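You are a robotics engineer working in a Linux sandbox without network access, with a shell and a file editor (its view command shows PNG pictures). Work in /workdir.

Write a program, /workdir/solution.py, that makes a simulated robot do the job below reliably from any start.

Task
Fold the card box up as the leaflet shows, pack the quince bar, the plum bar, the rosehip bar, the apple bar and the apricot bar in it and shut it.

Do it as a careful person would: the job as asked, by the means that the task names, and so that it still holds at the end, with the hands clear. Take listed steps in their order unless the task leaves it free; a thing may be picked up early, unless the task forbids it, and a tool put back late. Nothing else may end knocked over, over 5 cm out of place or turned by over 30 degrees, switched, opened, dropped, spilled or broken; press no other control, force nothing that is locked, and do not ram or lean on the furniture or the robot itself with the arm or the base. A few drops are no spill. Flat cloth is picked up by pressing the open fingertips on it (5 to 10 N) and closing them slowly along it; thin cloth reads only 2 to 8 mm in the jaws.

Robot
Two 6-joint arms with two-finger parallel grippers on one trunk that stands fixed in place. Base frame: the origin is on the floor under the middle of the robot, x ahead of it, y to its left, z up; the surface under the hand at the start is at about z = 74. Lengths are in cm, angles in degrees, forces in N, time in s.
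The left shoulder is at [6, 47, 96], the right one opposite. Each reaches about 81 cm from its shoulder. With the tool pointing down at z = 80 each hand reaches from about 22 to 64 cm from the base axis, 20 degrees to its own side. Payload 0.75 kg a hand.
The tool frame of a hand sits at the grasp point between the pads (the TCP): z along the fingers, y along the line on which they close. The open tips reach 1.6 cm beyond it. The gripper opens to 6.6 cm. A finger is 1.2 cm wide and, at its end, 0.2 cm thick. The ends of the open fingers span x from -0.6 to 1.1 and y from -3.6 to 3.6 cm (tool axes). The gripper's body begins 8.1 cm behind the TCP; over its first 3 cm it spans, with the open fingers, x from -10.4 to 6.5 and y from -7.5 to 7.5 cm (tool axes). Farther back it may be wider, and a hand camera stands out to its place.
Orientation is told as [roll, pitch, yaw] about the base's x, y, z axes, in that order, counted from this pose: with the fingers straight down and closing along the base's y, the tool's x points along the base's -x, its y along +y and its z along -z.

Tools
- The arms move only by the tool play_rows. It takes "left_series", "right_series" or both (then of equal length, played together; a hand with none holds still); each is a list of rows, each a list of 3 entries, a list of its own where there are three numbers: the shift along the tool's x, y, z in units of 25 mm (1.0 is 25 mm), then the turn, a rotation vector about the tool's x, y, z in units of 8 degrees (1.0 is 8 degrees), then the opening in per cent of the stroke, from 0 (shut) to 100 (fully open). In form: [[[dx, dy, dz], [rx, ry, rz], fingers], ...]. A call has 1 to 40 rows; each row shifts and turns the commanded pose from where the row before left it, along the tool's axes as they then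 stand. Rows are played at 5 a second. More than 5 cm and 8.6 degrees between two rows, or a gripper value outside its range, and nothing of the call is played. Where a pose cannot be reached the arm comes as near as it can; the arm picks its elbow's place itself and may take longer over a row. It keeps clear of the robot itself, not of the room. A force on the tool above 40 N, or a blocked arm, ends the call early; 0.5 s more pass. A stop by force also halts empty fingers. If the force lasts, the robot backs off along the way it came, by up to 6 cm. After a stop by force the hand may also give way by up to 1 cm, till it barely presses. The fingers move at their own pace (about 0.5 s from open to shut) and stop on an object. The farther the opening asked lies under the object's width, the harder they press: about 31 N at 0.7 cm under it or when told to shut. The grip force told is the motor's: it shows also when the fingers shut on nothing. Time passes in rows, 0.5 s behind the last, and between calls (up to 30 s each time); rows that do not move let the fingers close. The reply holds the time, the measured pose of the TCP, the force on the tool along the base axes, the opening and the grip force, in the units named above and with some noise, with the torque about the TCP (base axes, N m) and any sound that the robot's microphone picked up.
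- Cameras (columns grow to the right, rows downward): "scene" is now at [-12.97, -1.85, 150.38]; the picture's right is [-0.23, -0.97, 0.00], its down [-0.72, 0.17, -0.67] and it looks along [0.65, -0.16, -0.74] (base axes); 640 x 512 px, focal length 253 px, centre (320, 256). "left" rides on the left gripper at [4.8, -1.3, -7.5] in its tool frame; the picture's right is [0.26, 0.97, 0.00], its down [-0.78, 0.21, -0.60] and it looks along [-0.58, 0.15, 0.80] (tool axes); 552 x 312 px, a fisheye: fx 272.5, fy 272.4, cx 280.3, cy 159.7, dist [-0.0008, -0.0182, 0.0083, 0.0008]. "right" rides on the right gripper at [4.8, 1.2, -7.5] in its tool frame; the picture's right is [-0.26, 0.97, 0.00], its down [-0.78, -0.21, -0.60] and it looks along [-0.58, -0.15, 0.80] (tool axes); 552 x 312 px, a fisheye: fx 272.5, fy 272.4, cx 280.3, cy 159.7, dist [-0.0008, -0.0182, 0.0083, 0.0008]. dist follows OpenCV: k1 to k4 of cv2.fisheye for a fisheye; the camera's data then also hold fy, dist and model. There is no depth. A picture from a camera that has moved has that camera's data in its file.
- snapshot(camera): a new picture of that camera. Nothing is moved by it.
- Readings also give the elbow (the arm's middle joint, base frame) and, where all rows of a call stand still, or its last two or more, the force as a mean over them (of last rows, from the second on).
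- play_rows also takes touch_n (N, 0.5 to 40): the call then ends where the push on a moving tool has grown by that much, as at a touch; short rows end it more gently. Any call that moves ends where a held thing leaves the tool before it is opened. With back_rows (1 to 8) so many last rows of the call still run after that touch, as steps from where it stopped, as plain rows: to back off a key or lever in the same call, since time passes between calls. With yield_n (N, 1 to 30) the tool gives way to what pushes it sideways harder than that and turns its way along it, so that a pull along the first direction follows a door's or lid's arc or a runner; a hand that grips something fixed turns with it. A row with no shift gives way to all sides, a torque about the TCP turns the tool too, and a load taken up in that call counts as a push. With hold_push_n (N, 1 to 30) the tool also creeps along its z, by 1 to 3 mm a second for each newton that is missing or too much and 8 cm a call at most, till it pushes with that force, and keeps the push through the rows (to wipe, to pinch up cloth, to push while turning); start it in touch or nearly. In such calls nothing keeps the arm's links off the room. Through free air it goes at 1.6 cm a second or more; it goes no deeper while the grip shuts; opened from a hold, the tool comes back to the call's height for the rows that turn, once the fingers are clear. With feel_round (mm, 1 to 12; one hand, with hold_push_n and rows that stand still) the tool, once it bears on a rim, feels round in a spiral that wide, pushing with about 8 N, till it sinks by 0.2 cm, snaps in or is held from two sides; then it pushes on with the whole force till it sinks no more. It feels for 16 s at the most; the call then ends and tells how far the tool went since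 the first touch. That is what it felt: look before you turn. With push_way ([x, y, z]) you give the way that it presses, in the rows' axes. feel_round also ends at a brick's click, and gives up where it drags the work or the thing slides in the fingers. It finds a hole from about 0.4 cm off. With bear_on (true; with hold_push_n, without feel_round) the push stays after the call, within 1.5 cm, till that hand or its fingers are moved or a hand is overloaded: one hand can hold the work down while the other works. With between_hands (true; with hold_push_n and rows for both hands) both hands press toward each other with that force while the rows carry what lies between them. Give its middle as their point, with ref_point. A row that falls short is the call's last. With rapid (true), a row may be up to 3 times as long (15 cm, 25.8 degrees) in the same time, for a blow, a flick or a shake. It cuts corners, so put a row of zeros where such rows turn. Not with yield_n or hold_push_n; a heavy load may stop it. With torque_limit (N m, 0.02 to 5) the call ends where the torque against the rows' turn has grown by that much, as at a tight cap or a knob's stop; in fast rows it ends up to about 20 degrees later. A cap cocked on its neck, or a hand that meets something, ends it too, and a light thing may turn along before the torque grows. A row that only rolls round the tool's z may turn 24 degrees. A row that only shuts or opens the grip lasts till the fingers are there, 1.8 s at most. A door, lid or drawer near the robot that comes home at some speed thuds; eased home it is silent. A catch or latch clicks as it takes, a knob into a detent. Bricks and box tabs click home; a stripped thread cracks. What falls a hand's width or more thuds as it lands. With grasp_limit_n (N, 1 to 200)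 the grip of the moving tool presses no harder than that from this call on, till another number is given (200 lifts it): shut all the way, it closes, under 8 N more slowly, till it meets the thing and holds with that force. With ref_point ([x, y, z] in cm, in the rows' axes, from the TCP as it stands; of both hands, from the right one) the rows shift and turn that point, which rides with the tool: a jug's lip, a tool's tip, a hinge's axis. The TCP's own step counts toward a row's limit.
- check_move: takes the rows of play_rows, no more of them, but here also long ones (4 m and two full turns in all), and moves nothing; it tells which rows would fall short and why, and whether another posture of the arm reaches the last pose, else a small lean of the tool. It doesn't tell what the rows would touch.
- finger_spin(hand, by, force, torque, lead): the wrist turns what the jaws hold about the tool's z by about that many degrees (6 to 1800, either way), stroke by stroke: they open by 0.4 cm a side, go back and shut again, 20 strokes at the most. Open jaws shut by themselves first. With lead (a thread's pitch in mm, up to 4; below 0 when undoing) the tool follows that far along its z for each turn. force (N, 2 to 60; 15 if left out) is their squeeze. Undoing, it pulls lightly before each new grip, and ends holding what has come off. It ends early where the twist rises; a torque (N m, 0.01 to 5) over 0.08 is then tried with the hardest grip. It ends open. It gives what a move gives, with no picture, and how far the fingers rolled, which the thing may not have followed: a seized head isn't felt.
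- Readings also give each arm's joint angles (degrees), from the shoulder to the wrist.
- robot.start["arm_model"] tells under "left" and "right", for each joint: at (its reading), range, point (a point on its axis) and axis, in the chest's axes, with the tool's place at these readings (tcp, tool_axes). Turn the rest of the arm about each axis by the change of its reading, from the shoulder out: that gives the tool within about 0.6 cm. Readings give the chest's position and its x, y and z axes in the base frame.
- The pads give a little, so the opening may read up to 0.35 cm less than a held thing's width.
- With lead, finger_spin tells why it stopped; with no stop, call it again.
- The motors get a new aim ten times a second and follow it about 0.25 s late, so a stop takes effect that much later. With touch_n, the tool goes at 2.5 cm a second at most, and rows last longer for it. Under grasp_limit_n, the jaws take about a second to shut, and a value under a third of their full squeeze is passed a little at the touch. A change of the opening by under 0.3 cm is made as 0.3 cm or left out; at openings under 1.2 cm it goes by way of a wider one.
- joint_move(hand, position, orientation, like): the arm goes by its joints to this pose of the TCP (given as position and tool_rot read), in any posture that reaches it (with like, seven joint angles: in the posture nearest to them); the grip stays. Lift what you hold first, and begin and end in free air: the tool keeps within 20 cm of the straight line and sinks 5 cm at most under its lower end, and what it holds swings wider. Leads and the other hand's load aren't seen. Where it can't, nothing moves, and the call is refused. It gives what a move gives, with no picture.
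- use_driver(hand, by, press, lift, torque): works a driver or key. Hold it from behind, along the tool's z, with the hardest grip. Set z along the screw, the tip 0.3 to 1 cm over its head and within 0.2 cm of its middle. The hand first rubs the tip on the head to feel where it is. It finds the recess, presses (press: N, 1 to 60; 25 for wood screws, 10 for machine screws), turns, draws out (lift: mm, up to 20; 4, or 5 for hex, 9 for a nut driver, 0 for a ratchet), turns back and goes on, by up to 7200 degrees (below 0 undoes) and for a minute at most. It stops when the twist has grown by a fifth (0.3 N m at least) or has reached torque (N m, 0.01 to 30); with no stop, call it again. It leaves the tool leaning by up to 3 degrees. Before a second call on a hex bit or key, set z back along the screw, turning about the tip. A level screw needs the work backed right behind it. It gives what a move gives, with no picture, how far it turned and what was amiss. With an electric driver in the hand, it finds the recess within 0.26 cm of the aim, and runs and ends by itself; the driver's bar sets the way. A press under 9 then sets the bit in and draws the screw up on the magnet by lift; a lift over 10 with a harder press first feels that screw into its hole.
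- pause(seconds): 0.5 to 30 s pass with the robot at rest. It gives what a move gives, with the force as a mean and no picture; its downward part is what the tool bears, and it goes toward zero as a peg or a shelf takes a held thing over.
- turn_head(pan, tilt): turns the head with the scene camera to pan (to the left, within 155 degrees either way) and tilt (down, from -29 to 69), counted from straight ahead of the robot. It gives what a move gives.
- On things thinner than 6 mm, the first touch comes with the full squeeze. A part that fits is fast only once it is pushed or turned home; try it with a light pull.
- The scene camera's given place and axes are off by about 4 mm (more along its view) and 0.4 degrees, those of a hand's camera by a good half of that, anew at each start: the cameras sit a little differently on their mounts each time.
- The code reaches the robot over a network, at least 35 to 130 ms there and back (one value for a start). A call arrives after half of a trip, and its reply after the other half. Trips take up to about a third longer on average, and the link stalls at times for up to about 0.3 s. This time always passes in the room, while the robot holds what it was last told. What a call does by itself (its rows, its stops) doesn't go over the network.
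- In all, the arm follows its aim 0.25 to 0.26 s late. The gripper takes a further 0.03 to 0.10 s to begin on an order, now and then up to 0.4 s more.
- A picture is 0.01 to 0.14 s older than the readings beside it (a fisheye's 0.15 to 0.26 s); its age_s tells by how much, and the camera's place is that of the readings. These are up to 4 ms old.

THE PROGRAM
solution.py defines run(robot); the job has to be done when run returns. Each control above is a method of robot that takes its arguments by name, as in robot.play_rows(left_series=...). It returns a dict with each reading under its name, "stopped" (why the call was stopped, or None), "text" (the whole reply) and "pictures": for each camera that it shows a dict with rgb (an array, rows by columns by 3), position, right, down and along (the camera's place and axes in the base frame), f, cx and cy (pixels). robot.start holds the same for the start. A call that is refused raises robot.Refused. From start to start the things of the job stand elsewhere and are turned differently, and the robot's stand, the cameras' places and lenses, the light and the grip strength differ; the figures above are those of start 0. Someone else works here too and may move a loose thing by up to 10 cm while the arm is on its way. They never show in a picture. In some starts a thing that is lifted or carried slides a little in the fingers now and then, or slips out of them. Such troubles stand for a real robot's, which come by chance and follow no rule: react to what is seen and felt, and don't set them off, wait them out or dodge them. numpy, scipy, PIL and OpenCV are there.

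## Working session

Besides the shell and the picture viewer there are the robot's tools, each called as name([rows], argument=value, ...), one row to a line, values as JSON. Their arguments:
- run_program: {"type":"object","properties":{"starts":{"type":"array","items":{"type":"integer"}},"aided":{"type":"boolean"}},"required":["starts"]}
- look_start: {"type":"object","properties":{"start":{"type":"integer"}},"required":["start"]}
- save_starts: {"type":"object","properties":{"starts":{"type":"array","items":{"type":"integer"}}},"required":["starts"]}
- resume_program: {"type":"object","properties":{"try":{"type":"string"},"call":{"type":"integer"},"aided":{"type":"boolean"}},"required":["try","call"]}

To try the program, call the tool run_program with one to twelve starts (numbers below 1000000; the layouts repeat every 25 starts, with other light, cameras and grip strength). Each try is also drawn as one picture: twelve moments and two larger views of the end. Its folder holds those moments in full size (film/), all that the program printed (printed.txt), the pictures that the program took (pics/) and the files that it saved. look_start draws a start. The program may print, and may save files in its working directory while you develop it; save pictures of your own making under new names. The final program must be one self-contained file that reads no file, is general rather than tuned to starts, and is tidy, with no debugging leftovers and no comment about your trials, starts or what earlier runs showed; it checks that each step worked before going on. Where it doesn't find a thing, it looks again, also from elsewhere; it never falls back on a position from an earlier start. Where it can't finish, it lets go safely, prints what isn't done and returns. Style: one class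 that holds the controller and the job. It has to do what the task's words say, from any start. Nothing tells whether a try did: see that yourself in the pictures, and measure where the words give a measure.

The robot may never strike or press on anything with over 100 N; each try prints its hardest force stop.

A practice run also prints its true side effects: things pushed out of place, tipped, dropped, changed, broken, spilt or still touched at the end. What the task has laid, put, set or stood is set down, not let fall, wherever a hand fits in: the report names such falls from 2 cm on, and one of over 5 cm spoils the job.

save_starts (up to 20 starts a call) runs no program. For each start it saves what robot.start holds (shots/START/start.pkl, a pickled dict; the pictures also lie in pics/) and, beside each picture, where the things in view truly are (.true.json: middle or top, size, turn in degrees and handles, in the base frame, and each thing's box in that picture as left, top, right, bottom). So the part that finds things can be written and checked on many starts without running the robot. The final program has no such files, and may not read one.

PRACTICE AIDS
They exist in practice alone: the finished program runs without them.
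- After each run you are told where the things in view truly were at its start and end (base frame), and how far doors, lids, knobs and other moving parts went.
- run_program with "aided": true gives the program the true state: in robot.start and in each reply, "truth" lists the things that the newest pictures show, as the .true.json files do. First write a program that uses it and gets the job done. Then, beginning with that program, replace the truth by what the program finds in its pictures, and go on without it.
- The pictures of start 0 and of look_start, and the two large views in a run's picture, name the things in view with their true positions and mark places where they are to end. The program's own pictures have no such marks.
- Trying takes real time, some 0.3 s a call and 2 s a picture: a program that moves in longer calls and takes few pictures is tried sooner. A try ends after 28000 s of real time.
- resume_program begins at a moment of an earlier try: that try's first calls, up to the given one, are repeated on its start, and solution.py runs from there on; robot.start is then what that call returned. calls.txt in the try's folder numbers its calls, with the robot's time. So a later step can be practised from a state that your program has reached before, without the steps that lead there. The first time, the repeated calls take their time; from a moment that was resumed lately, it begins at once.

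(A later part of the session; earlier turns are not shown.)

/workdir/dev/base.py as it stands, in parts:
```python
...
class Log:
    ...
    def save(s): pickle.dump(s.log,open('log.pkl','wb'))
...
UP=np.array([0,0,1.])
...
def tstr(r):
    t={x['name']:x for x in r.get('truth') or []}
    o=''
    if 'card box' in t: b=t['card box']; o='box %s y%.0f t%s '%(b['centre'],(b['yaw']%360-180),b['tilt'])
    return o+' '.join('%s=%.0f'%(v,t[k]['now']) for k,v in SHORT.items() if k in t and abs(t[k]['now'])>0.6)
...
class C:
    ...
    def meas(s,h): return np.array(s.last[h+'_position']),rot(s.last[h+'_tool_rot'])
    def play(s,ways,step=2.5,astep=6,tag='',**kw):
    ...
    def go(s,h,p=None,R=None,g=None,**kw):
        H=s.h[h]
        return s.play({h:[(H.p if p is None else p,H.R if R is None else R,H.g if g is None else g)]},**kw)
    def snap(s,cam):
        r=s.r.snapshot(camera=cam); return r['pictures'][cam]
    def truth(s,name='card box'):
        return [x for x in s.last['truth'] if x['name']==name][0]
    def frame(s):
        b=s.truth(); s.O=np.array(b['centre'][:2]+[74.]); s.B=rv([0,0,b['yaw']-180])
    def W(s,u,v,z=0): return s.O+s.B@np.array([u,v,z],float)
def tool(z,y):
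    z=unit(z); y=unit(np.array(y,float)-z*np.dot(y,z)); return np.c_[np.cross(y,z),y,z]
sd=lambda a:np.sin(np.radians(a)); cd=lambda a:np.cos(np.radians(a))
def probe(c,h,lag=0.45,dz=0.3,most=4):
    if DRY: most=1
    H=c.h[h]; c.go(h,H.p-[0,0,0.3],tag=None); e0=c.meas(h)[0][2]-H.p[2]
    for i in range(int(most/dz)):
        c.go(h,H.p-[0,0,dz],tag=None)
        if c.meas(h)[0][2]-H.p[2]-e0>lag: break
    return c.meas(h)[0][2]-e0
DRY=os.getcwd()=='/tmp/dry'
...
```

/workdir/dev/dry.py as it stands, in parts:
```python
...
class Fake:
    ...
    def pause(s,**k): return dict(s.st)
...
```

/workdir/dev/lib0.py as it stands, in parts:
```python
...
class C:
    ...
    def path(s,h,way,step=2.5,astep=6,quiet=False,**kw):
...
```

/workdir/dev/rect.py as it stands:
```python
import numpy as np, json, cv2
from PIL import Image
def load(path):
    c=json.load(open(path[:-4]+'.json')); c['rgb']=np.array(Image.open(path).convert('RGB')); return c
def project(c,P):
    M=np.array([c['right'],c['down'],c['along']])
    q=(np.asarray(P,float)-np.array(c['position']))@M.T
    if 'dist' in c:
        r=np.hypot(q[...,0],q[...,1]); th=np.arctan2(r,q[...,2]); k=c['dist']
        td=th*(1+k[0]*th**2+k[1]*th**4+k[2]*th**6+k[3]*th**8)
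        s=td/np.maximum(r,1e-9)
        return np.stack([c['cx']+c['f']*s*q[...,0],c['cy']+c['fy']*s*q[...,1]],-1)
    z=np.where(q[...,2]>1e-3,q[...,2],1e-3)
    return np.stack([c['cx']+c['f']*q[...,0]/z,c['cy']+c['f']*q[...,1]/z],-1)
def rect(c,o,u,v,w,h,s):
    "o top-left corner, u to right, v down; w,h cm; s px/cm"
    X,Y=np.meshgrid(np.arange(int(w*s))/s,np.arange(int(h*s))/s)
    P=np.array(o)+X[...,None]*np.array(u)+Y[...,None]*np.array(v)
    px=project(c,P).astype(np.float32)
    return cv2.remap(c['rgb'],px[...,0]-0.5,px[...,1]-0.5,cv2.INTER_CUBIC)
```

```bash
cd /workdir; cat > dev/e6.py <<'EOF'
def main(robot):
    c=C(robot); h='right'; H=c.h[h]
    c.go('left',[32,25,100],tag=None); W=c.W
    Rf=lambda th:c.B@tool([sd(th),0,-cd(th)],[-1,0,0])
    tB=lambda w:np.array([0.25,w/2+.1,1.6]); tA=lambda w:np.array([0.25,-w/2-.1,1.6])
    def tips():
        p,Rm=c.meas(h); w=c.last[h+'_gripper_width']; return c.B.T@(p+Rm@tA(w)-c.O),c.B.T@(p+Rm@tB(w)-c.O)
    def st(tag):
        a,b=tips(); print(len(robot.log)-1,tag,'A %.2f %.2f B %.2f %.2f w%.2f f%.0f'%(a[0],a[2],b[0],b[2],c.last[h+'_gripper_width'],c.last[h+'_finger_force']),'Fz%.0f'%c.last[h+'_ft_force'][2],tstr(c.last))
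    c.frame(); U=c.B[:,0]
    v=-2; uB=-14.6; th=6
    R=Rf(th); c.go(h,W(uB,v,4)-R@tB(6.6),R,100,tag=None); c.snap('scene'); c.go(h,W(uB,v,1.5)-R@tB(6.6),step=1,tag=None)
    z=probe(c,h,0.5,0.3)+(R@tB(6.6))[2]-74
    uB=-12.3; c.go(h,W(uB,v,z-0.5)-R@tB(6.6),step=0.4,tag=None); st('slide'); uB=tips()[1][0]+0.5
    D=1.9; th=3.0; R=Rf(th); c.go(h,W(uB,v,z-D)-R@tB(6.6),R,step=0.4,tag=None); st('press')
    for i in range(16):
        a0,b0=tips(); th-=0.4; R=Rf(th); c.go(h,W(uB,v,z-D)-R@tB(6.6),R,tag=None); a,b=tips()
        if b[2]-b0[2]>0.02 and b[2]-b0[2]>a0[2]-a[2]: break
    st('lv'); g=100
    c.go(h,H.p-[0,0,0.3]+0.5*U,tag=None); st('more')
    for i in range(5):
        g-=5; c.go(h,g=g,tag=None); st('close')
        if c.last[h+'_finger_force']>14: break
    w=c.last[h+'_gripper_width']; PA=H.p+H.R@tA(w); th0=th
    for th in (3,6,9,12,15,18,21,24):
        R=Rf(th0-th); w=c.last[h+'_gripper_width']
        if c.last[h+'_finger_force']<(19 if th>4 else 0): g-=5
        c.go(h,PA-R@tA(w),R,g,tag=None); st('roll')
        if th>4 and c.truth('card box right side')['now']<2: break
    c.snap(h)
    if c.truth('card box right side')['now']>5:
      for i in range(9):
        w=c.last[h+'_gripper_width']; g=max(0,g-10)
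        c.go(h,PA-R@tA(max(0,w-0.3)),R,g,tag=None); st('shut')
    c.snap(h)
    c.go(h,g=max(g,60),tag=None); st('open'); robot.pause(seconds=3);  c.go(h,H.p+[0,0,8],tag=None); st('up')
EOF
cat dev/base.py dev/e6.py > solution.py; python3 dev/dry.py 6
```

```text
dry ok 14 lines
```

run_program(starts=[6], aided=true)

```text
start 6: the program ran to its end; ended at 30 s after 28 calls; force stops 2, the hardest at 40 N; side effects: none; picture: runs/028_start6/film.png
truly, at the start (base frame, cm): card box middle [45.7, -14.3, 74.1], turned 165.0 degrees; quince bar middle [50.3, 14.4, 74.9], turned 70.0 degrees; card box inside top [45.6, -14.4, 74.3], turned 165.0 degrees; plum bar middle [60.4, 19.0, 74.9], turned 74.0 degrees; rosehip bar middle [29.9, 17.6, 74.9], turned 21.0 degrees; apple bar middle [42.2, 38.0, 74.9], turned 73.0 degrees; apricot bar middle [38.0, 12.3, 74.9], turned -17.0 degrees; card box right side middle [34.8, -11.4, 74.1], turned to 0.0 degrees (shut 90.0, open 0.0); card box right front ear middle [37.9, 0.1, 74.1], turned to 0.0 degrees (shut 90.0, open 0.0); card box front wall middle [48.7, -2.9, 74.1], turned to -0.0 degrees (shut 90.0, open 0.0); card box wall top middle [49.3, -0.6, 74.1], turned to 0.0 degrees (shut 90.0, open 0.0); card box right back ear middle [31.9, -22.7, 74.1], turned to 0.0 degrees (shut 90.0, open 0.0); card box inner wall middle [49.9, 1.6, 74.1], turned to 0.0 degrees (shut 90.0, open 0.0); card box back wall middle [42.7, -25.6, 74.1], turned to -0.0 degrees (shut 90.0, open 0.0); card box left side middle [56.5, -17.2, 74.1], turned to 0.0 degrees (shut 90.0, open 0.0); card box left front ear middle [59.6, -5.7, 74.1], turned to 0.0 degrees (shut 90.0, open 0.0)
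truly, at the end (base frame, cm): card box middle [48.2, -14.9, 74.2], turned 162.0 degrees; quince bar middle [50.3, 14.4, 74.9], turned 70.0 degrees; card box inside top [48.1, -15.1, 74.3], turned 162.0 degrees; plum bar middle [60.4, 19.0, 74.9], turned 74.0 degrees; rosehip bar middle [29.9, 17.6, 74.9], turned 21.0 degrees; apple bar middle [42.2, 38.0, 74.9], turned 73.0 degrees; apricot bar middle [38.0, 12.3, 74.9], turned -17.0 degrees; card box right side middle [37.5, -11.5, 74.2], turned to 0.1 degrees (shut 90.0, open 0.0); card box right back ear middle [33.9, -22.6, 74.2], turned to 0.0 degrees (shut 90.0, open 0.0); card box right front ear middle [41.2, -0.2, 74.2], turned to 0.0 degrees (shut 90.0, open 0.0); card box back wall middle [44.5, -26.1, 74.1], turned to -0.0 degrees (shut 90.0, open 0.0); card box front wall middle [51.8, -3.8, 74.2], turned to 0.0 degrees (shut 90.0, open 0.0); card box wall top middle [52.5, -1.5, 74.2], turned to 0.0 degrees (shut 90.0, open 0.0); card box inner wall middle [53.2, 0.7, 74.2], turned to 0.0 degrees (shut 90.0, open 0.0); card box right lid wing middle [31.2, -33.8, 74.2], turned to 0.0 degrees (shut 90.0, open 0.0); card box left side middle [58.8, -18.4, 74.1], turned to -0.0 degrees (shut 90.0, open 0.0)
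truly, parts that move: card box right side turns from 90 (shut) to 0 (open) degrees: 0 at the start, 0 to 0.1 on the way, 0.1 at the end; card box right front ear turns from 90 (shut) to 0 (open) degrees: 0 at the start, 0 to 0 on the way, 0 at the end; card box front wall turns from 90 (shut) to 0 (open) degrees: -0 at the start, -0 to -0 on the way, 0 at the end; card box wall top turns from 90 (shut) to 0 (open) degrees: 0 at the start, 0 to 0 on the way, 0 at the end; card box right back ear turns from 90 (shut) to 0 (open) degrees: 0 at the start, 0 to 0 on the way, 0 at the end; card box inner wall turns from 90 (shut) to 0 (open) degrees: 0 at the start, 0 to 0 on the way, 0 at the end; card box back wall turns from 90 (shut) to 0 (open) degrees: -0 at the start, -0 to -0 on the way, -0 at the end; card box left side turns from 90 (shut) to 0 (open) degrees: 0 at the start, 0 to 0 on the way, -0 at the end
12 slide A -6.32 0.98 B -13.08 0.31 w6.59 f0 Fz14 box [46.7, -14.5, 74.2] y-16 t0 
13 None  r e[-0.2  1.   2.2] F[2 1 3] box [46.7, -14.5, 74.2] y-16 t0  stopped in row 4 (right hand): the force on the tool passed its limit at 40 N (the readings are from after the stop); the commanded pose is now the measured one
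13 press A -6.20 0.78 B -12.98 0.36 w6.59 f0 Fz3 box [46.7, -14.5, 74.2] y-16 t0 
15 None  r e[-0.2  1.   2.2] F[4 5 3] box [46.7, -14.5, 74.2] y-16 t0  stopped in row 1 (right hand): the force on the tool passed its limit at 40 N (the readings are from after the stop); the commanded pose is now the measured one
15 lv A -6.20 0.66 B -12.98 0.37 w6.59 f0 Fz3 box [46.7, -14.5, 74.2] y-16 t0 
16 more A -5.97 0.67 B -12.75 0.36 w6.59 f0 Fz8 box [47.0, -14.6, 74.2] y-17 t0 
17 close A -6.08 0.63 B -12.61 0.36 w6.34 f1 Fz9 box [47.1, -14.6, 74.2] y-17 t0 
18 close A -6.25 0.61 B -12.42 0.36 w5.98 f1 Fz6 box [47.3, -14.6, 74.2] y-17 t0 
19 close A -6.31 0.61 B -12.12 0.34 w5.62 f0 Fz6 box [47.6, -14.7, 74.2] y-17 t0 
20 close A -6.34 0.61 B -11.86 0.33 w5.33 f0 Fz4 box [47.9, -14.8, 74.2] y-18 t0 
21 close A -6.52 0.60 B -11.65 0.35 w4.93 f0 Fz4 box [48.0, -14.9, 74.2] y-18 t0 
22 roll A -6.49 0.46 B -11.62 0.49 w4.93 f0 Fz3 box [48.1, -14.9, 74.1] y-18 t0 
23 roll A -6.65 0.51 B -11.48 0.79 w4.64 f0 Fz4 box [48.2, -14.9, 74.1] y-18 t0 
26 open A -6.65 0.51 B -11.48 0.81 w4.64 f0 Fz4 box [48.2, -14.9, 74.1] y-18 t0 
28 up A -6.74 8.22 B -11.57 8.54 w4.64 f0 Fz-7 box [48.2, -14.9, 74.2] y-18 t0
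```

```bash
cd /workdir; cat > dev/pl.py <<'EOF'
tB=lambda w:np.array([0.25,w/2+.1,1.6]); tA=lambda w:np.array([0.25,-w/2-.1,1.6])
class PL:
    def __init__(s,c,h,E,d,name,flip=1):
        s.c=c; s.h=h; s.H=c.h[h]; s.E=c.W(*E); s.d=c.B@np.array([d[0],d[1],0.]); s.name=name; s.flip=flip
    def Rf(s,th): return tool(s.d*sd(th)-UP*cd(th),-s.d*s.flip)
    def tB(s,w): return tB(w)*[1,s.flip,1]
    def tA(s,w): return tA(w)*[1,s.flip,1]
    def P(s,a,z): return s.E+s.d*a+UP*z
    def w(s): return s.c.last[s.h+'_gripper_width']
    def f(s): return s.c.last[s.h+'_finger_force']
    def ang(s): return s.c.truth(s.name)['now']
    def tips(s):
        p,Rm=s.c.meas(s.h); w=s.w(); a=p+Rm@s.tA(w)-s.E; b=p+Rm@s.tB(w)-s.E
        return np.array([a@s.d,a[2]]),np.array([b@s.d,b[2]])
    def st(s,tag):
        a,b=s.tips(); c=s.c; print(len(c.r.log)-1,tag,'A %.2f %.2f B %.2f %.2f w%.2f f%.0f'%(*a,*b,s.w(),s.f()),'Fz%.0f'%c.last[s.h+'_ft_force'][2],tstr(c.last))
    def goB(s,a,z,th,**k):
        R=s.Rf(th); s.c.go(s.h,s.P(a,z)-R@s.tB(6.6),R,100,tag=None,**k)
    def seat(s,D=1.4,out=1.4):
        c=s.c; s.goB(-out,5,6); c.snap(s.h); s.goB(-out,1.5,6,step=1)
        z=probe(c,s.h,0.5,0.3)+(s.Rf(6)@s.tB(6.6))[2]-74
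        s.goB(0.9,z-0.5,6,step=0.4); s.st('slide'); a=s.tips()[1][0]+0.3; th=5
        s.goB(a,z-D,th,step=0.4)
        for i in range(20):
            a0,b0=s.tips(); th-=0.5; s.goB(a,z-D,th); a1,b1=s.tips()
            if b1[1]-b0[1]>0.02 and b1[1]-b0[1]>a0[1]-a1[1]: break
        s.th=th; s.st('lv %.1f'%th)
    def lift(s,ths,f0=9,f1=8):
        c=s.c; h=s.h; H=s.H; g=100
        for i in range(5):
            g-=5; c.go(h,g=g,tag=None)
            if s.f()>f0: break
        s.st('close'); s.PA=H.p+H.R@s.tA(s.w())
        for th in ths:
            R=s.Rf(s.th-th)
            if s.f()<f1: g-=5
            c.go(h,s.PA-R@s.tA(s.w()),R,g,tag=None); s.st('roll%d'%th)
            if th>4 and s.ang()<2 and not DRY: return False
        return True
EOF
cat > dev/e7.py <<'EOF'
def main(robot):
    c=C(robot); h='right'; H=c.h[h]
    c.go('left',[32,25,100],tag=None); c.frame()
    p=PL(c,h,(-10.6,14.4),(0,-1),'card box right front ear'); p.seat()
    if not p.lift((3,6,10,14,18,22,26),7,5): return
    c.snap(h); g=H.g; R=H.R
    def test():
        a=p.ang(); g0=H.g; p0=H.p; c.go(h,p.PA-R@p.tA(min(6.6,g0*.066+2.6)),R,min(100,g0+40),tag=None); b=p.ang(); robot.pause(seconds=2); c.go(h,tag=None)
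        print('max %.1f rest %.1f later %.1f'%(a,b,p.ang())); c.go(h,p0,R,g0,tag=None)
    for i in range(8):
        g=max(0,g-10); c.go(h,p.PA-R@p.tA(max(0,p.w()-0.6)),R,g,tag=None); p.st('shut')
        if i%2==0: test()
    c.snap(h)
    c.go(h,g=50,tag=None); p.st('open'); c.go(h,H.p+[0,0,8],tag=None); p.st('up'); print(tstr(robot.pause(seconds=30))); c.snap(h)
EOF
cat dev/base.py dev/pl.py dev/e7.py > solution.py; python3 dev/dry.py 6
```

```text
dry ok 26 lines
```

run_program(starts=[6], aided=true)

```text
start 6: the program ran to its end; ended at 24 s after 24 calls; force stops 1, the hardest at 40 N; side effects: none; picture: runs/029_start6/film.png
truly, at the start (base frame, cm): card box middle [45.7, -14.3, 74.1], turned 165.0 degrees; quince bar middle [50.3, 14.4, 74.9], turned 70.0 degrees; card box inside top [45.6, -14.4, 74.3], turned 165.0 degrees; plum bar middle [60.4, 19.0, 74.9], turned 74.0 degrees; rosehip bar middle [29.9, 17.6, 74.9], turned 21.0 degrees; apple bar middle [42.2, 38.0, 74.9], turned 73.0 degrees; apricot bar middle [38.0, 12.3, 74.9], turned -17.0 degrees; card box right side middle [34.8, -11.4, 74.1], turned to 0.0 degrees (shut 90.0, open 0.0); card box right front ear middle [37.9, 0.1, 74.1], turned to 0.0 degrees (shut 90.0, open 0.0); card box front wall middle [48.7, -2.9, 74.1], turned to -0.0 degrees (shut 90.0, open 0.0); card box wall top middle [49.3, -0.6, 74.1], turned to 0.0 degrees (shut 90.0, open 0.0); card box right back ear middle [31.9, -22.7, 74.1], turned to 0.0 degrees (shut 90.0, open 0.0); card box inner wall middle [49.9, 1.6, 74.1], turned to 0.0 degrees (shut 90.0, open 0.0); card box back wall middle [42.7, -25.6, 74.1], turned to -0.0 degrees (shut 90.0, open 0.0); card box left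 side middle [56.5, -17.2, 74.1], turned to 0.0 degrees (shut 90.0, open 0.0); card box left front ear middle [59.6, -5.7, 74.1], turned to 0.0 degrees (shut 90.0, open 0.0)
truly, at the end (base frame, cm): card box middle [45.6, -14.6, 74.2], turned 165.0 degrees; quince bar middle [50.3, 14.4, 74.9], turned 70.0 degrees; card box inside top [45.6, -14.7, 74.3], turned 165.0 degrees; plum bar middle [60.4, 19.0, 74.9], turned 74.0 degrees; rosehip bar middle [29.9, 17.6, 74.9], turned 21.0 degrees; apple bar middle [42.2, 38.0, 74.9], turned 73.0 degrees; apricot bar middle [38.0, 12.3, 74.9], turned -17.0 degrees; card box right front ear middle [37.8, -0.2, 74.1], turned to -0.0 degrees (shut 90.0, open 0.0); card box right side middle [34.8, -11.8, 74.2], turned to -0.0 degrees (shut 90.0, open 0.0); card box front wall middle [48.6, -3.2, 74.2], turned to 0.0 degrees (shut 90.0, open 0.0); card box wall top middle [49.2, -0.9, 74.2], turned to -0.0 degrees (shut 90.0, open 0.0); card box inner wall middle [49.8, 1.4, 74.2], turned to -0.0 degrees (shut 90.0, open 0.0); card box right back ear middle [31.9, -23.0, 74.2], turned to 0.0 degrees (shut 90.0, open 0.0); card box left front ear middle [59.5, -5.9, 74.2], turned to 0.0 degrees (shut 90.0, open 0.0); card box left side middle [56.5, -17.4, 74.2], turned to -0.0 degrees (shut 90.0, open 0.0); card box back wall middle [42.7, -25.9, 74.2], turned to -0.0 degrees (shut 90.0, open 0.0)
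truly, parts that move: card box right side turns from 90 (shut) to 0 (open) degrees: 0 at the start, 0 to 0 on the way, -0 at the end; card box right front ear turns from 90 (shut) to 0 (open) degrees: 0 at the start, 0 to 0 on the way, -0 at the end; card box front wall turns from 90 (shut) to 0 (open) degrees: -0 at the start, -0 to -0 on the way, 0 at the end; card box wall top turns from 90 (shut) to 0 (open) degrees: 0 at the start, 0 to 0 on the way, -0 at the end; card box right back ear turns from 90 (shut) to 0 (open) degrees: 0 at the start, 0 to 0 on the way, 0 at the end; card box inner wall turns from 90 (shut) to 0 (open) degrees: 0 at the start, 0 to 0 on the way, -0 at the end; card box back wall turns from 90 (shut) to 0 (open) degrees: -0 at the start, -0 to -0 on the way, -0 at the end; card box left side turns from 90 (shut) to 0 (open) degrees: 0 at the start, 0 to 0 on the way, -0 at the end
5 None  r e[0.4 0.4 1.9] F[ 8 13 -1] box [45.7, -14.3, 74.1] y-15 t0  stopped in row 1 (right hand): the force on the tool passed its limit at 40 N (the readings are from after the stop); the commanded pose is now the measured one
13 slide A 7.77 1.65 B 1.02 0.94 w6.59 f0 Fz-5 box [45.7, -14.3, 74.1] y-15 t0 
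17 lv 3.5 A 7.95 1.19 B 1.17 0.79 w6.59 f0 Fz1 box [45.7, -14.3, 74.2] y-15 t0 
22 close A 7.35 1.09 B 2.18 0.80 w4.97 f0 Fz-1 box [45.7, -14.5, 74.2] y-15 t0 
23 roll3 A 7.09 0.80 B 2.32 0.78 w4.57 f0 Fz-3 box [45.7, -14.5, 74.2] y-15 t0 
24 roll6 A 7.17 0.65 B 2.70 0.83 w4.28 f0 Fz-4 box [45.6, -14.6, 74.2] y-15 t0
```

run_program(starts=[0], aided=true)

```text
start 0: the program ran to its end; ended at 25 s after 25 calls; force stops 0; side effects: lt box right front ear is still touched; picture: runs/030_start0/film.png
truly, at the start (base frame, cm): card box middle [47.4, -21.2, 74.1], turned 168.0 degrees; quince bar middle [35.8, 7.6, 74.9], turned 151.0 degrees; card box inside top [47.4, -21.4, 74.3], turned 168.0 degrees; plum bar middle [47.7, 9.8, 74.9], turned -104.0 degrees; rosehip bar middle [33.4, 19.8, 74.9], turned -144.0 degrees; apple bar middle [51.9, 27.9, 74.9], turned -105.0 degrees; apricot bar middle [38.4, 29.1, 74.9], turned 132.0 degrees; card box right front ear middle [38.9, -7.3, 74.1], turned to 0.0 degrees (shut 90.0, open 0.0); card box right side middle [36.4, -18.9, 74.1], turned to 0.0 degrees (shut 90.0, open 0.0); card box front wall middle [49.8, -9.7, 74.1], turned to -0.0 degrees (shut 90.0, open 0.0); card box wall top middle [50.3, -7.4, 74.1], turned to 0.0 degrees (shut 90.0, open 0.0); card box inner wall middle [50.7, -5.1, 74.1], turned to 0.0 degrees (shut 90.0, open 0.0); card box right back ear middle [34.1, -30.4, 74.1], turned to 0.0 degrees (shut 90.0, open 0.0); card box back wall middle [45.0, -32.7, 74.1], turned to -0.0 degrees (shut 90.0, open 0.0); card box left front ear middle [60.8, -11.9, 74.1], turned to 0.0 degrees (shut 90.0, open 0.0); card box left side middle [58.4, -23.5, 74.1], turned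 to 0.0 degrees (shut 90.0, open 0.0)
truly, at the end (base frame, cm): card box middle [47.3, -22.6, 74.2], turned 169.0 degrees; quince bar middle [35.8, 7.6, 74.9], turned 151.0 degrees; card box inside top [47.2, -22.8, 74.3], turned 169.0 degrees; plum bar middle [47.7, 9.8, 74.9], turned -104.0 degrees; rosehip bar middle [33.4, 19.8, 74.9], turned -144.0 degrees; apple bar middle [51.9, 27.9, 74.9], turned -105.0 degrees; apricot bar middle [38.4, 29.1, 74.9], turned 132.0 degrees; card box right front ear middle [38.5, -8.9, 74.1], turned to 0.0 degrees (shut 90.0, open 0.0); card box front wall middle [49.5, -11.1, 74.2], turned to 0.0 degrees (shut 90.0, open 0.0); card box wall top middle [49.9, -8.8, 74.2], turned to 0.0 degrees (shut 90.0, open 0.0); card box inner wall middle [50.3, -6.5, 74.2], turned to 0.0 degrees (shut 90.0, open 0.0); card box right side middle [36.2, -20.5, 74.2], turned to -0.0 degrees (shut 90.0, open 0.0); card box left front ear middle [60.5, -13.0, 74.2], turned to 0.0 degrees (shut 90.0, open 0.0); card box right back ear middle [34.1, -32.0, 74.2], turned to 0.0 degrees (shut 90.0, open 0.0); card box left side middle [58.3, -24.7, 74.2], turned to 0.0 degrees (shut 90.0, open 0.0); card box back wall middle [45.1, -34.1, 74.2], turned to -0.0 degrees (shut 90.0, open 0.0)
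truly, parts that move: card box right front ear turns from 90 (shut) to 0 (open) degrees: 0 at the start, 0 to 3.8 on the way, 0 at the end; card box right side turns from 90 (shut) to 0 (open) degrees: 0 at the start, 0 to 0 on the way, -0 at the end; card box front wall turns from 90 (shut) to 0 (open) degrees: -0 at the start, -0 to -0 on the way, 0 at the end; card box wall top turns from 90 (shut) to 0 (open) degrees: 0 at the start, 0 to 0 on the way, 0 at the end; card box inner wall turns from 90 (shut) to 0 (open) degrees: 0 at the start, 0 to 0 on the way, 0 at the end; card box right back ear turns from 90 (shut) to 0 (open) degrees: 0 at the start, 0 to 0 on the way, 0 at the end; card box back wall turns from 90 (shut) to 0 (open) degrees: -0 at the start, -0 to -0 on the way, -0 at the end; card box left front ear turns from 90 (shut) to 0 (open) degrees: 0 at the start, 0 to 0 on the way, 0 at the end
12 slide A 7.10 0.55 B 0.34 -0.09 w6.59 f0 Fz-3 box [47.3, -22.1, 74.2] y-11 t0 
18 lv 2.5 A 7.00 0.18 B 0.21 -0.02 w6.59 f0 Fz10 box [47.3, -22.1, 74.2] y-11 t0 
23 close A 5.97 0.20 B 0.73 0.10 w5.05 f3 Fz6 box [47.3, -22.5, 74.2] y-11 t0 RF=1
24 roll3 A 5.83 0.21 B 0.80 0.35 w4.83 f5 Fz8 box [47.3, -22.5, 74.2] y-11 t0 RF=4
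25 roll6 A 5.54 0.19 B 1.05 0.58 w4.31 f0 Fz4 box [47.3, -22.6, 74.2] y-11 t0
```

```bash
cd /workdir; cat > dev/e8.py <<'EOF'
def main(robot):
    c=C(robot); h='right'; H=c.h[h]
    c.go('left',[32,25,100],tag=None); c.frame()
    p=PL(c,h,(-13.25,-2),(1,0),'card box right side'); s=p
    s.goB(-1.4,5,6); c.snap(h); s.goB(-1.4,1.2,6,step=1); s.st('above')
    def still(n,N): c.play({h:[(H.p,H.R,H.g)]*n},tag=None,hold_push_n=N); s.st('hold%d'%N)
    still(8,3); still(5,3)
    s.goB(1.0,1.2,6,step=0.3,hold_push_n=3); s.st('slide')
    N=18; still(8,N); th=6
    for i in range(20):
        a0,b0=s.tips(); th-=0.5 if i else 2; s.goB(1.0,1.2,th,hold_push_n=N); a1,b1=s.tips()
        if b1[1]-b0[1]>0.02 and b1[1]-b0[1]>a0[1]-a1[1]: break
    s.st('lv %.1f'%th); s.th=th; g=100
    for i in range(5):
        g-=5; c.go(h,g=g,tag=None,hold_push_n=N); s.st('close')
        if s.f()>16: break
    s.PA=H.p+H.R@s.tA(s.w())
    for th in (3,6,9,12,15,18,21,24):
        R=s.Rf(s.th-th)
        if s.f()<16: g-=5
        c.go(h,s.PA-R@s.tA(s.w()),R,g,tag=None,hold_push_n=N); s.st('roll%d'%th)
        if th>4 and s.ang()<2 and not DRY: return
    c.snap(h); g=H.g; R=H.R
    def test():
        a=p.ang(); g0=H.g; p0=H.p; c.go(h,p.PA-R@p.tA(min(6.6,g0*.066+2.6)),R,min(100,g0+40),tag=None); b=p.ang(); robot.pause(seconds=2); c.go(h,tag=None)
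        print('max %.1f rest %.1f later %.1f'%(a,b,p.ang())); c.go(h,p0,R,g0,tag=None)
    for i in range(8):
        g=max(0,g-10); c.go(h,p.PA-R@p.tA(max(0,p.w()-0.6)),R,g,tag=None); p.st('shut')
        if i%2==0: test()
    c.snap(h)
    c.go(h,g=50,tag=None); p.st('open'); c.go(h,H.p+[0,0,12],tag=None); p.st('up'); print(tstr(robot.pause(seconds=30))); c.snap(h)
EOF
cat dev/base.py dev/pl.py dev/e8.py > solution.py; python3 dev/dry.py 0
```

```text
dry ok 35 lines
```

run_program(starts=[0], aided=true)

```text
start 0: the program ran to its end; ended at 35 s after 18 calls; force stops 0; side effects: lt box is still touched; picture: runs/031_start0/film.png
truly, at the start (base frame, cm): card box middle [47.4, -21.2, 74.1], turned 168.0 degrees; quince bar middle [35.8, 7.6, 74.9], turned 151.0 degrees; card box inside top [47.4, -21.4, 74.3], turned 168.0 degrees; plum bar middle [47.7, 9.8, 74.9], turned -104.0 degrees; rosehip bar middle [33.4, 19.8, 74.9], turned -144.0 degrees; apple bar middle [51.9, 27.9, 74.9], turned -105.0 degrees; apricot bar middle [38.4, 29.1, 74.9], turned 132.0 degrees; card box right front ear middle [38.9, -7.3, 74.1], turned to 0.0 degrees (shut 90.0, open 0.0); card box right side middle [36.4, -18.9, 74.1], turned to 0.0 degrees (shut 90.0, open 0.0); card box front wall middle [49.8, -9.7, 74.1], turned to -0.0 degrees (shut 90.0, open 0.0); card box wall top middle [50.3, -7.4, 74.1], turned to 0.0 degrees (shut 90.0, open 0.0); card box inner wall middle [50.7, -5.1, 74.1], turned to 0.0 degrees (shut 90.0, open 0.0); card box right back ear middle [34.1, -30.4, 74.1], turned to 0.0 degrees (shut 90.0, open 0.0); card box back wall middle [45.0, -32.7, 74.1], turned to -0.0 degrees (shut 90.0, open 0.0); card box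 left front ear middle [60.8, -11.9, 74.1], turned to 0.0 degrees (shut 90.0, open 0.0); card box left side middle [58.4, -23.5, 74.1], turned to 0.0 degrees (shut 90.0, open 0.0)
truly, at the end (base frame, cm): card box middle [49.6, -21.4, 74.1], turned 166.0 degrees; quince bar middle [35.8, 7.6, 74.9], turned 151.0 degrees; card box inside top [49.6, -21.6, 74.3], turned 166.0 degrees; plum bar middle [47.7, 9.8, 74.9], turned -104.0 degrees; rosehip bar middle [33.4, 19.8, 74.9], turned -144.0 degrees; apple bar middle [51.9, 27.9, 74.9], turned -105.0 degrees; apricot bar middle [38.4, 29.1, 74.9], turned 132.0 degrees; card box right side middle [38.7, -18.7, 74.2], turned to 0.0 degrees (shut 90.0, open 0.0); card box right back ear middle [35.9, -30.0, 74.2], turned to 0.2 degrees (shut 90.0, open 0.0); card box right front ear middle [41.7, -7.2, 74.2], turned to 0.2 degrees (shut 90.0, open 0.0); card box back wall middle [46.7, -32.8, 74.2], turned to 0.0 degrees (shut 90.0, open 0.0); card box front wall middle [52.5, -10.1, 74.2], turned to 0.1 degrees (shut 90.0, open 0.0); card box wall top middle [53.1, -7.7, 74.2], turned to 0.0 degrees (shut 90.0, open 0.0); card box inner wall middle [53.6, -5.5, 74.2], turned to 0.0 degrees (shut 90.0, open 0.0); card box right lid wing middle [34.0, -41.4, 74.2], turned to 0.0 degrees (shut 90.0, open 0.0); card box left side middle [60.5, -24.2, 74.2], turned to 0.0 degrees (shut 90.0, open 0.0)
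truly, parts that move: card box right front ear turns from 90 (shut) to 0 (open) degrees: 0 at the start, 0 to 0.2 on the way, 0.2 at the end; card box right side turns from 90 (shut) to 0 (open) degrees: 0 at the start, 0 to 12.6 on the way, 0 at the end; card box front wall turns from 90 (shut) to 0 (open) degrees: -0 at the start, -0 to 0.1 on the way, 0.1 at the end; card box wall top turns from 90 (shut) to 0 (open) degrees: 0 at the start, 0 to 0 on the way, 0 at the end; card box inner wall turns from 90 (shut) to 0 (open) degrees: 0 at the start, 0 to 0 on the way, 0 at the end; card box right back ear turns from 90 (shut) to 0 (open) degrees: 0 at the start, 0 to 0.2 on the way, 0.2 at the end; card box back wall turns from 90 (shut) to 0 (open) degrees: -0 at the start, -0 to 0.1 on the way, 0 at the end; card box left front ear turns from 90 (shut) to 0 (open) degrees: 0 at the start, 0 to 0 on the way, 0 at the end
4 above A 5.30 1.98 B -1.45 1.28 w6.59 f0 Fz3 box [47.4, -21.2, 74.1] y-12 t0 
5 hold3 A 5.21 0.70 B -1.54 0.03 w6.59 f0 Fz4 box [47.4, -21.2, 74.1] y-12 t0 
6 hold3 A 5.26 0.55 B -1.50 -0.14 w6.59 f0 Fz10 box [47.4, -21.2, 74.1] y-12 t0 
7 slide A 6.81 0.44 B 0.05 -0.14 w6.59 f0 Fz13 box [47.6, -21.3, 74.2] y-12 t0 
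8 hold18 A 6.83 0.41 B 0.06 -0.16 w6.59 f0 Fz22 box [47.6, -21.3, 74.2] y-12 t0 
9 lv 4.0 A 7.72 0.40 B 0.95 -0.08 w6.58 f0 Fz13 box [48.6, -21.3, 74.1] y-13 t0 
10 close A 7.79 0.37 B 1.10 -0.09 w6.51 f7 Fz18 box [48.7, -21.2, 74.1] y-13 t0 
11 close A 7.71 0.35 B 1.29 -0.11 w6.24 f10 Fz21 box [48.9, -21.3, 74.1] y-13 t0 
12 close A 7.72 0.37 B 1.52 -0.09 w6.02 f12 Fz19 box [49.1, -21.3, 74.1] y-14 t0 
13 close A 7.48 0.34 B 1.78 -0.08 w5.52 f6 Fz19 box [49.4, -21.4, 74.1] y-14 t0 
14 close A 7.50 0.34 B 1.85 -0.08 w5.47 f18 Fz18 box [49.4, -21.4, 74.1] y-14 t0 
15 roll3 A 7.51 0.31 B 1.84 0.16 w5.47 f18 Fz18 box [49.4, -21.4, 74.1] y-14 t0 R=4
16 roll6 A 7.50 0.29 B 1.86 0.44 w5.45 f17 Fz19 box [49.4, -21.4, 74.1] y-14 t0 R=8
17 roll9 A 7.56 0.22 B 1.95 0.68 w5.43 f15 Fz18 box [49.4, -21.4, 74.1] y-14 t0 R=13
18 roll12 A 7.11 0.18 B 2.42 0.82 w4.54 f0 Fz16 box [49.6, -21.4, 74.1] y-14 t0
```

```bash
cd /workdir; sed -i "s/PL(c,h,(-13.25,-2),(1,0),'card box right side')/PL(c,h,(-10.6,14.4),(0,-1),'card box right front ear')/; s/N=18/N=15/; s/s.f()>16/s.f()>9/; s/s.f()<16/s.f()<5/; s/th-=0.5 if i else 2/th-=0.5/; s/s.goB(1.0,/s.goB(0.3,/g" dev/e8.py; cat dev/base.py dev/pl.py dev/e8.py > solution.py; python3 dev/dry.py 0
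```

```text
dry ok 35 lines
```

run_program(starts=[0], aided=true)

```text
start 0: the program ran to its end; ended at 89 s after 50 calls; force stops 0; side effects: none; picture: runs/032_start0/film.png
truly, at the start (base frame, cm): card box middle [47.4, -21.2, 74.1], turned 168.0 degrees; quince bar middle [35.8, 7.6, 74.9], turned 151.0 degrees; card box inside top [47.4, -21.4, 74.3], turned 168.0 degrees; plum bar middle [47.7, 9.8, 74.9], turned -104.0 degrees; rosehip bar middle [33.4, 19.8, 74.9], turned -144.0 degrees; apple bar middle [51.9, 27.9, 74.9], turned -105.0 degrees; apricot bar middle [38.4, 29.1, 74.9], turned 132.0 degrees; card box right front ear middle [38.9, -7.3, 74.1], turned to 0.0 degrees (shut 90.0, open 0.0); card box right side middle [36.4, -18.9, 74.1], turned to 0.0 degrees (shut 90.0, open 0.0); card box front wall middle [49.8, -9.7, 74.1], turned to -0.0 degrees (shut 90.0, open 0.0); card box wall top middle [50.3, -7.4, 74.1], turned to 0.0 degrees (shut 90.0, open 0.0); card box inner wall middle [50.7, -5.1, 74.1], turned to 0.0 degrees (shut 90.0, open 0.0); card box right back ear middle [34.1, -30.4, 74.1], turned to 0.0 degrees (shut 90.0, open 0.0); card box back wall middle [45.0, -32.7, 74.1], turned to -0.0 degrees (shut 90.0, open 0.0); card box left front ear middle [60.8, -11.9, 74.1], turned to 0.0 degrees (shut 90.0, open 0.0); card box left side middle [58.4, -23.5, 74.1], turned to 0.0 degrees (shut 90.0, open 0.0)
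truly, at the end (base frame, cm): card box middle [47.2, -24.1, 74.2], turned 167.0 degrees; quince bar middle [35.8, 7.6, 74.9], turned 151.0 degrees; card box inside top [47.2, -24.3, 74.3], turned 167.0 degrees; plum bar middle [47.7, 9.8, 74.9], turned -104.0 degrees; rosehip bar middle [33.4, 19.8, 74.9], turned -144.0 degrees; apple bar middle [51.9, 27.9, 74.9], turned -105.0 degrees; apricot bar middle [38.4, 29.1, 74.9], turned 132.0 degrees; card box right front ear middle [38.9, -10.1, 74.4], turned to 5.5 degrees (shut 90.0, open 0.0); card box right side middle [36.3, -21.6, 74.2], turned to -0.1 degrees (shut 90.0, open 0.0); card box front wall middle [49.8, -12.7, 74.2], turned to -0.0 degrees (shut 90.0, open 0.0); card box wall top middle [50.3, -10.3, 74.2], turned to 0.0 degrees (shut 90.0, open 0.0); card box inner wall middle [50.8, -8.0, 74.2], turned to 0.0 degrees (shut 90.0, open 0.0); card box right back ear middle [33.7, -33.0, 74.2], turned to 0.0 degrees (shut 90.0, open 0.0); card box left front ear middle [60.7, -15.0, 74.2], turned to 0.0 degrees (shut 90.0, open 0.0); card box left side middle [58.2, -26.6, 74.2], turned to 0.0 degrees (shut 90.0, open 0.0); card box back wall middle [44.6, -35.5, 74.2], turned to -0.0 degrees (shut 90.0, open 0.0)
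truly, parts that move: card box right front ear turns from 90 (shut) to 0 (open) degrees: 0 at the start, 0 to 28.8 on the way, 5.5 at the end; card box right side turns from 90 (shut) to 0 (open) degrees: 0 at the start, -0.1 to 0 on the way, -0.1 at the end; card box front wall turns from 90 (shut) to 0 (open) degrees: -0 at the start, -0 to -0 on the way, -0 at the end; card box wall top turns from 90 (shut) to 0 (open) degrees: 0 at the start, 0 to 0 on the way, 0 at the end; card box inner wall turns from 90 (shut) to 0 (open) degrees: 0 at the start, 0 to 0 on the way, 0 at the end; card box right back ear turns from 90 (shut) to 0 (open) degrees: 0 at the start, 0 to 0 on the way, 0 at the end; card box back wall turns from 90 (shut) to 0 (open) degrees: -0 at the start, -0 to -0 on the way, -0 at the end; card box left front ear turns from 90 (shut) to 0 (open) degrees: 0 at the start, 0 to 0.1 on the way, 0 at the end
4 above A 5.39 1.84 B -1.36 1.12 w6.59 f0 Fz3 box [47.4, -21.2, 74.1] y-12 t0 
5 hold3 A 5.37 0.56 B -1.31 -0.13 w6.52 f0 Fz10 box [47.4, -21.2, 74.1] y-12 t0 
6 hold3 A 5.38 0.56 B -1.32 -0.13 w6.54 f0 Fz7 box [47.4, -21.2, 74.1] y-12 t0 
7 slide A 5.95 0.35 B -0.82 -0.10 w6.59 f0 Fz2 box [47.4, -21.2, 74.1] y-12 t0 
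8 hold15 A 5.86 0.23 B -0.85 -0.15 w6.52 f0 Fz17 box [47.4, -21.2, 74.1] y-12 t0 
10 lv 5.0 A 5.87 0.18 B -0.91 -0.12 w6.59 f0 Fz17 box [47.4, -21.2, 74.2] y-12 t0 
11 close A 5.85 0.18 B -0.71 -0.07 w6.37 f2 Fz17 box [47.4, -21.2, 74.2] y-12 t0 
12 close A 5.86 0.19 B -0.67 -0.07 w6.33 f12 Fz18 box [47.4, -21.2, 74.2] y-12 t0 
13 roll3 A 5.84 0.17 B -0.66 0.20 w6.31 f12 Fz16 box [47.4, -21.2, 74.2] y-12 t0 RF=4
14 roll6 A 5.86 0.15 B -0.64 0.53 w6.31 f12 Fz17 box [47.4, -21.2, 74.2] y-12 t0 RF=7
15 roll9 A 5.84 0.15 B -0.61 0.86 w6.29 f12 Fz16 box [47.4, -21.2, 74.2] y-12 t0 RF=11
16 roll12 A 5.86 0.18 B -0.52 1.26 w6.27 f11 Fz17 box [47.4, -21.3, 74.2] y-12 t0 RF=15
17 roll15 A 5.83 0.15 B -0.45 1.54 w6.24 f9 Fz17 box [47.3, -21.3, 74.2] y-12 t0 RF=18
18 roll18 A 5.83 0.14 B -0.36 1.83 w6.22 f9 Fz18 box [47.3, -21.3, 74.2] y-12 t0 RF=22
19 roll21 A 5.79 0.13 B -0.24 2.12 w6.15 f6 Fz17 box [47.3, -21.3, 74.2] y-12 t0 RF=25
20 roll24 A 5.78 0.13 B -0.09 2.40 w6.10 f6 Fz18 box [47.3, -21.3, 74.2] y-12 t0 RF=29
22 shut A 5.27 0.15 B 0.28 2.18 w5.19 f0 Fz13 box [47.2, -22.0, 74.2] y-12 t0 
max 0.0 rest 0.0 later 0.0
27 shut A 5.17 0.12 B 0.83 1.91 w4.49 f0 Fz11 box [47.3, -22.0, 74.2] y-13 t0 RF=1
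28 shut A 5.09 0.11 B 1.36 1.66 w3.84 f0 Fz12 box [47.3, -21.9, 74.2] y-13 t0 RF=1
max 0.7 rest 0.0 later 0.0
33 shut A 5.38 0.09 B 2.32 1.34 w3.11 f0 Fz10 box [47.4, -22.4, 74.2] y-14 t0 
34 shut A 5.31 0.09 B 2.84 1.12 w2.48 f0 Fz10 box [47.4, -22.3, 74.2] y-14 t0 
max 0.0 rest 0.0 later 0.0
39 shut A 5.35 0.10 B 3.49 0.87 w1.81 f0 Fz9 box [47.3, -22.6, 74.2] y-15 t0 
40 shut A 5.31 0.09 B 4.06 0.60 w1.16 f0 Fz10 box [47.3, -22.6, 74.2] y-15 t0 
max 0.4 rest 0.0 later 0.0
45 shut A 5.37 0.07 B 4.72 0.34 w0.50 f0 Fz8 box [47.4, -22.6, 74.2] y-15 t0 
47 open A 6.31 0.12 B 3.24 1.42 w3.14 f0 Fz13 box [47.4, -23.4, 74.2] y-14 t0 RF=1
48 up A 8.52 9.37 B 5.22 10.53 w3.30 f0 Fz-7 box [47.2, -24.1, 74.2] y-13 t0 RF=6
box [47.2, -24.1, 74.2] y-13 t0 RF=6
```

```bash
cd /workdir
python3 - <<'EOF'
import sys,json,numpy as np
sys.path.insert(0,'/workdir/dev')
from rect import *
W=Image.new('RGB',(5*380,5*230))
for n in range(25):
    c=load(f'/workdir/shots/{n}/pics/000_scene.png')
    im=rect(c,[88,58,74],[0,-1,0],[-1,0,0],126.7,76.7,3)
    W.paste(Image.fromarray(im),((n%5)*380,(n//5)*230))
W.save('/tmp/a.png')
for n in range(25):
    t={x['name']:x for x in json.load(open(f'/workdir/shots/{n}/pics/000_scene.true.json'))['things']}
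    b=t.get('card box'); print(n,b and (b['centre'][:2],b['yaw']%360-180),end=' | ')
EOF
```

```text
0 ([47.4, -21.2], -12.0) | 1 ([40.8, -24.2], -13.0) | 2 ([32.4, -22.5], -17.0) | 3 ([38.6, -16.3], -24.0) | 4 ([49.3, -24.0], 2.0) | 5 ([39.1, -24.3], -4.0) | 6 ([45.7, -14.3], -15.0) | 7 ([48.0, -18.2], -3.0) | 8 ([39.7, -27.7], 13.0) | 9 ([46.3, -28.9], -28.0) | 10 ([32.5, -24.7], 0.0) | 11 ([34.2, -18.6], -7.0) | 12 ([39.7, -26.3], -3.0) | 13 ([39.9, -11.9], 13.0) | 14 ([51.1, -21.2], -7.0) | 15 ([40.7, -23.7], 7.0) | 16 ([45.4, -26.1], -2.0) | 17 ([39.1, -7.8], 23.0) | 18 ([38.7, -26.9], -28.0) | 19 ([33.5, -26.0], 4.0) | 20 ([35.3, -19.6], 19.0) | 21 ([34.4, -29.2], -3.0) | 22 ([35.5, -32.3], 13.0) | 23 ([49.5, -25.8], -36.0) | 24 ([37.8, -30.1], -10.0) | 
```

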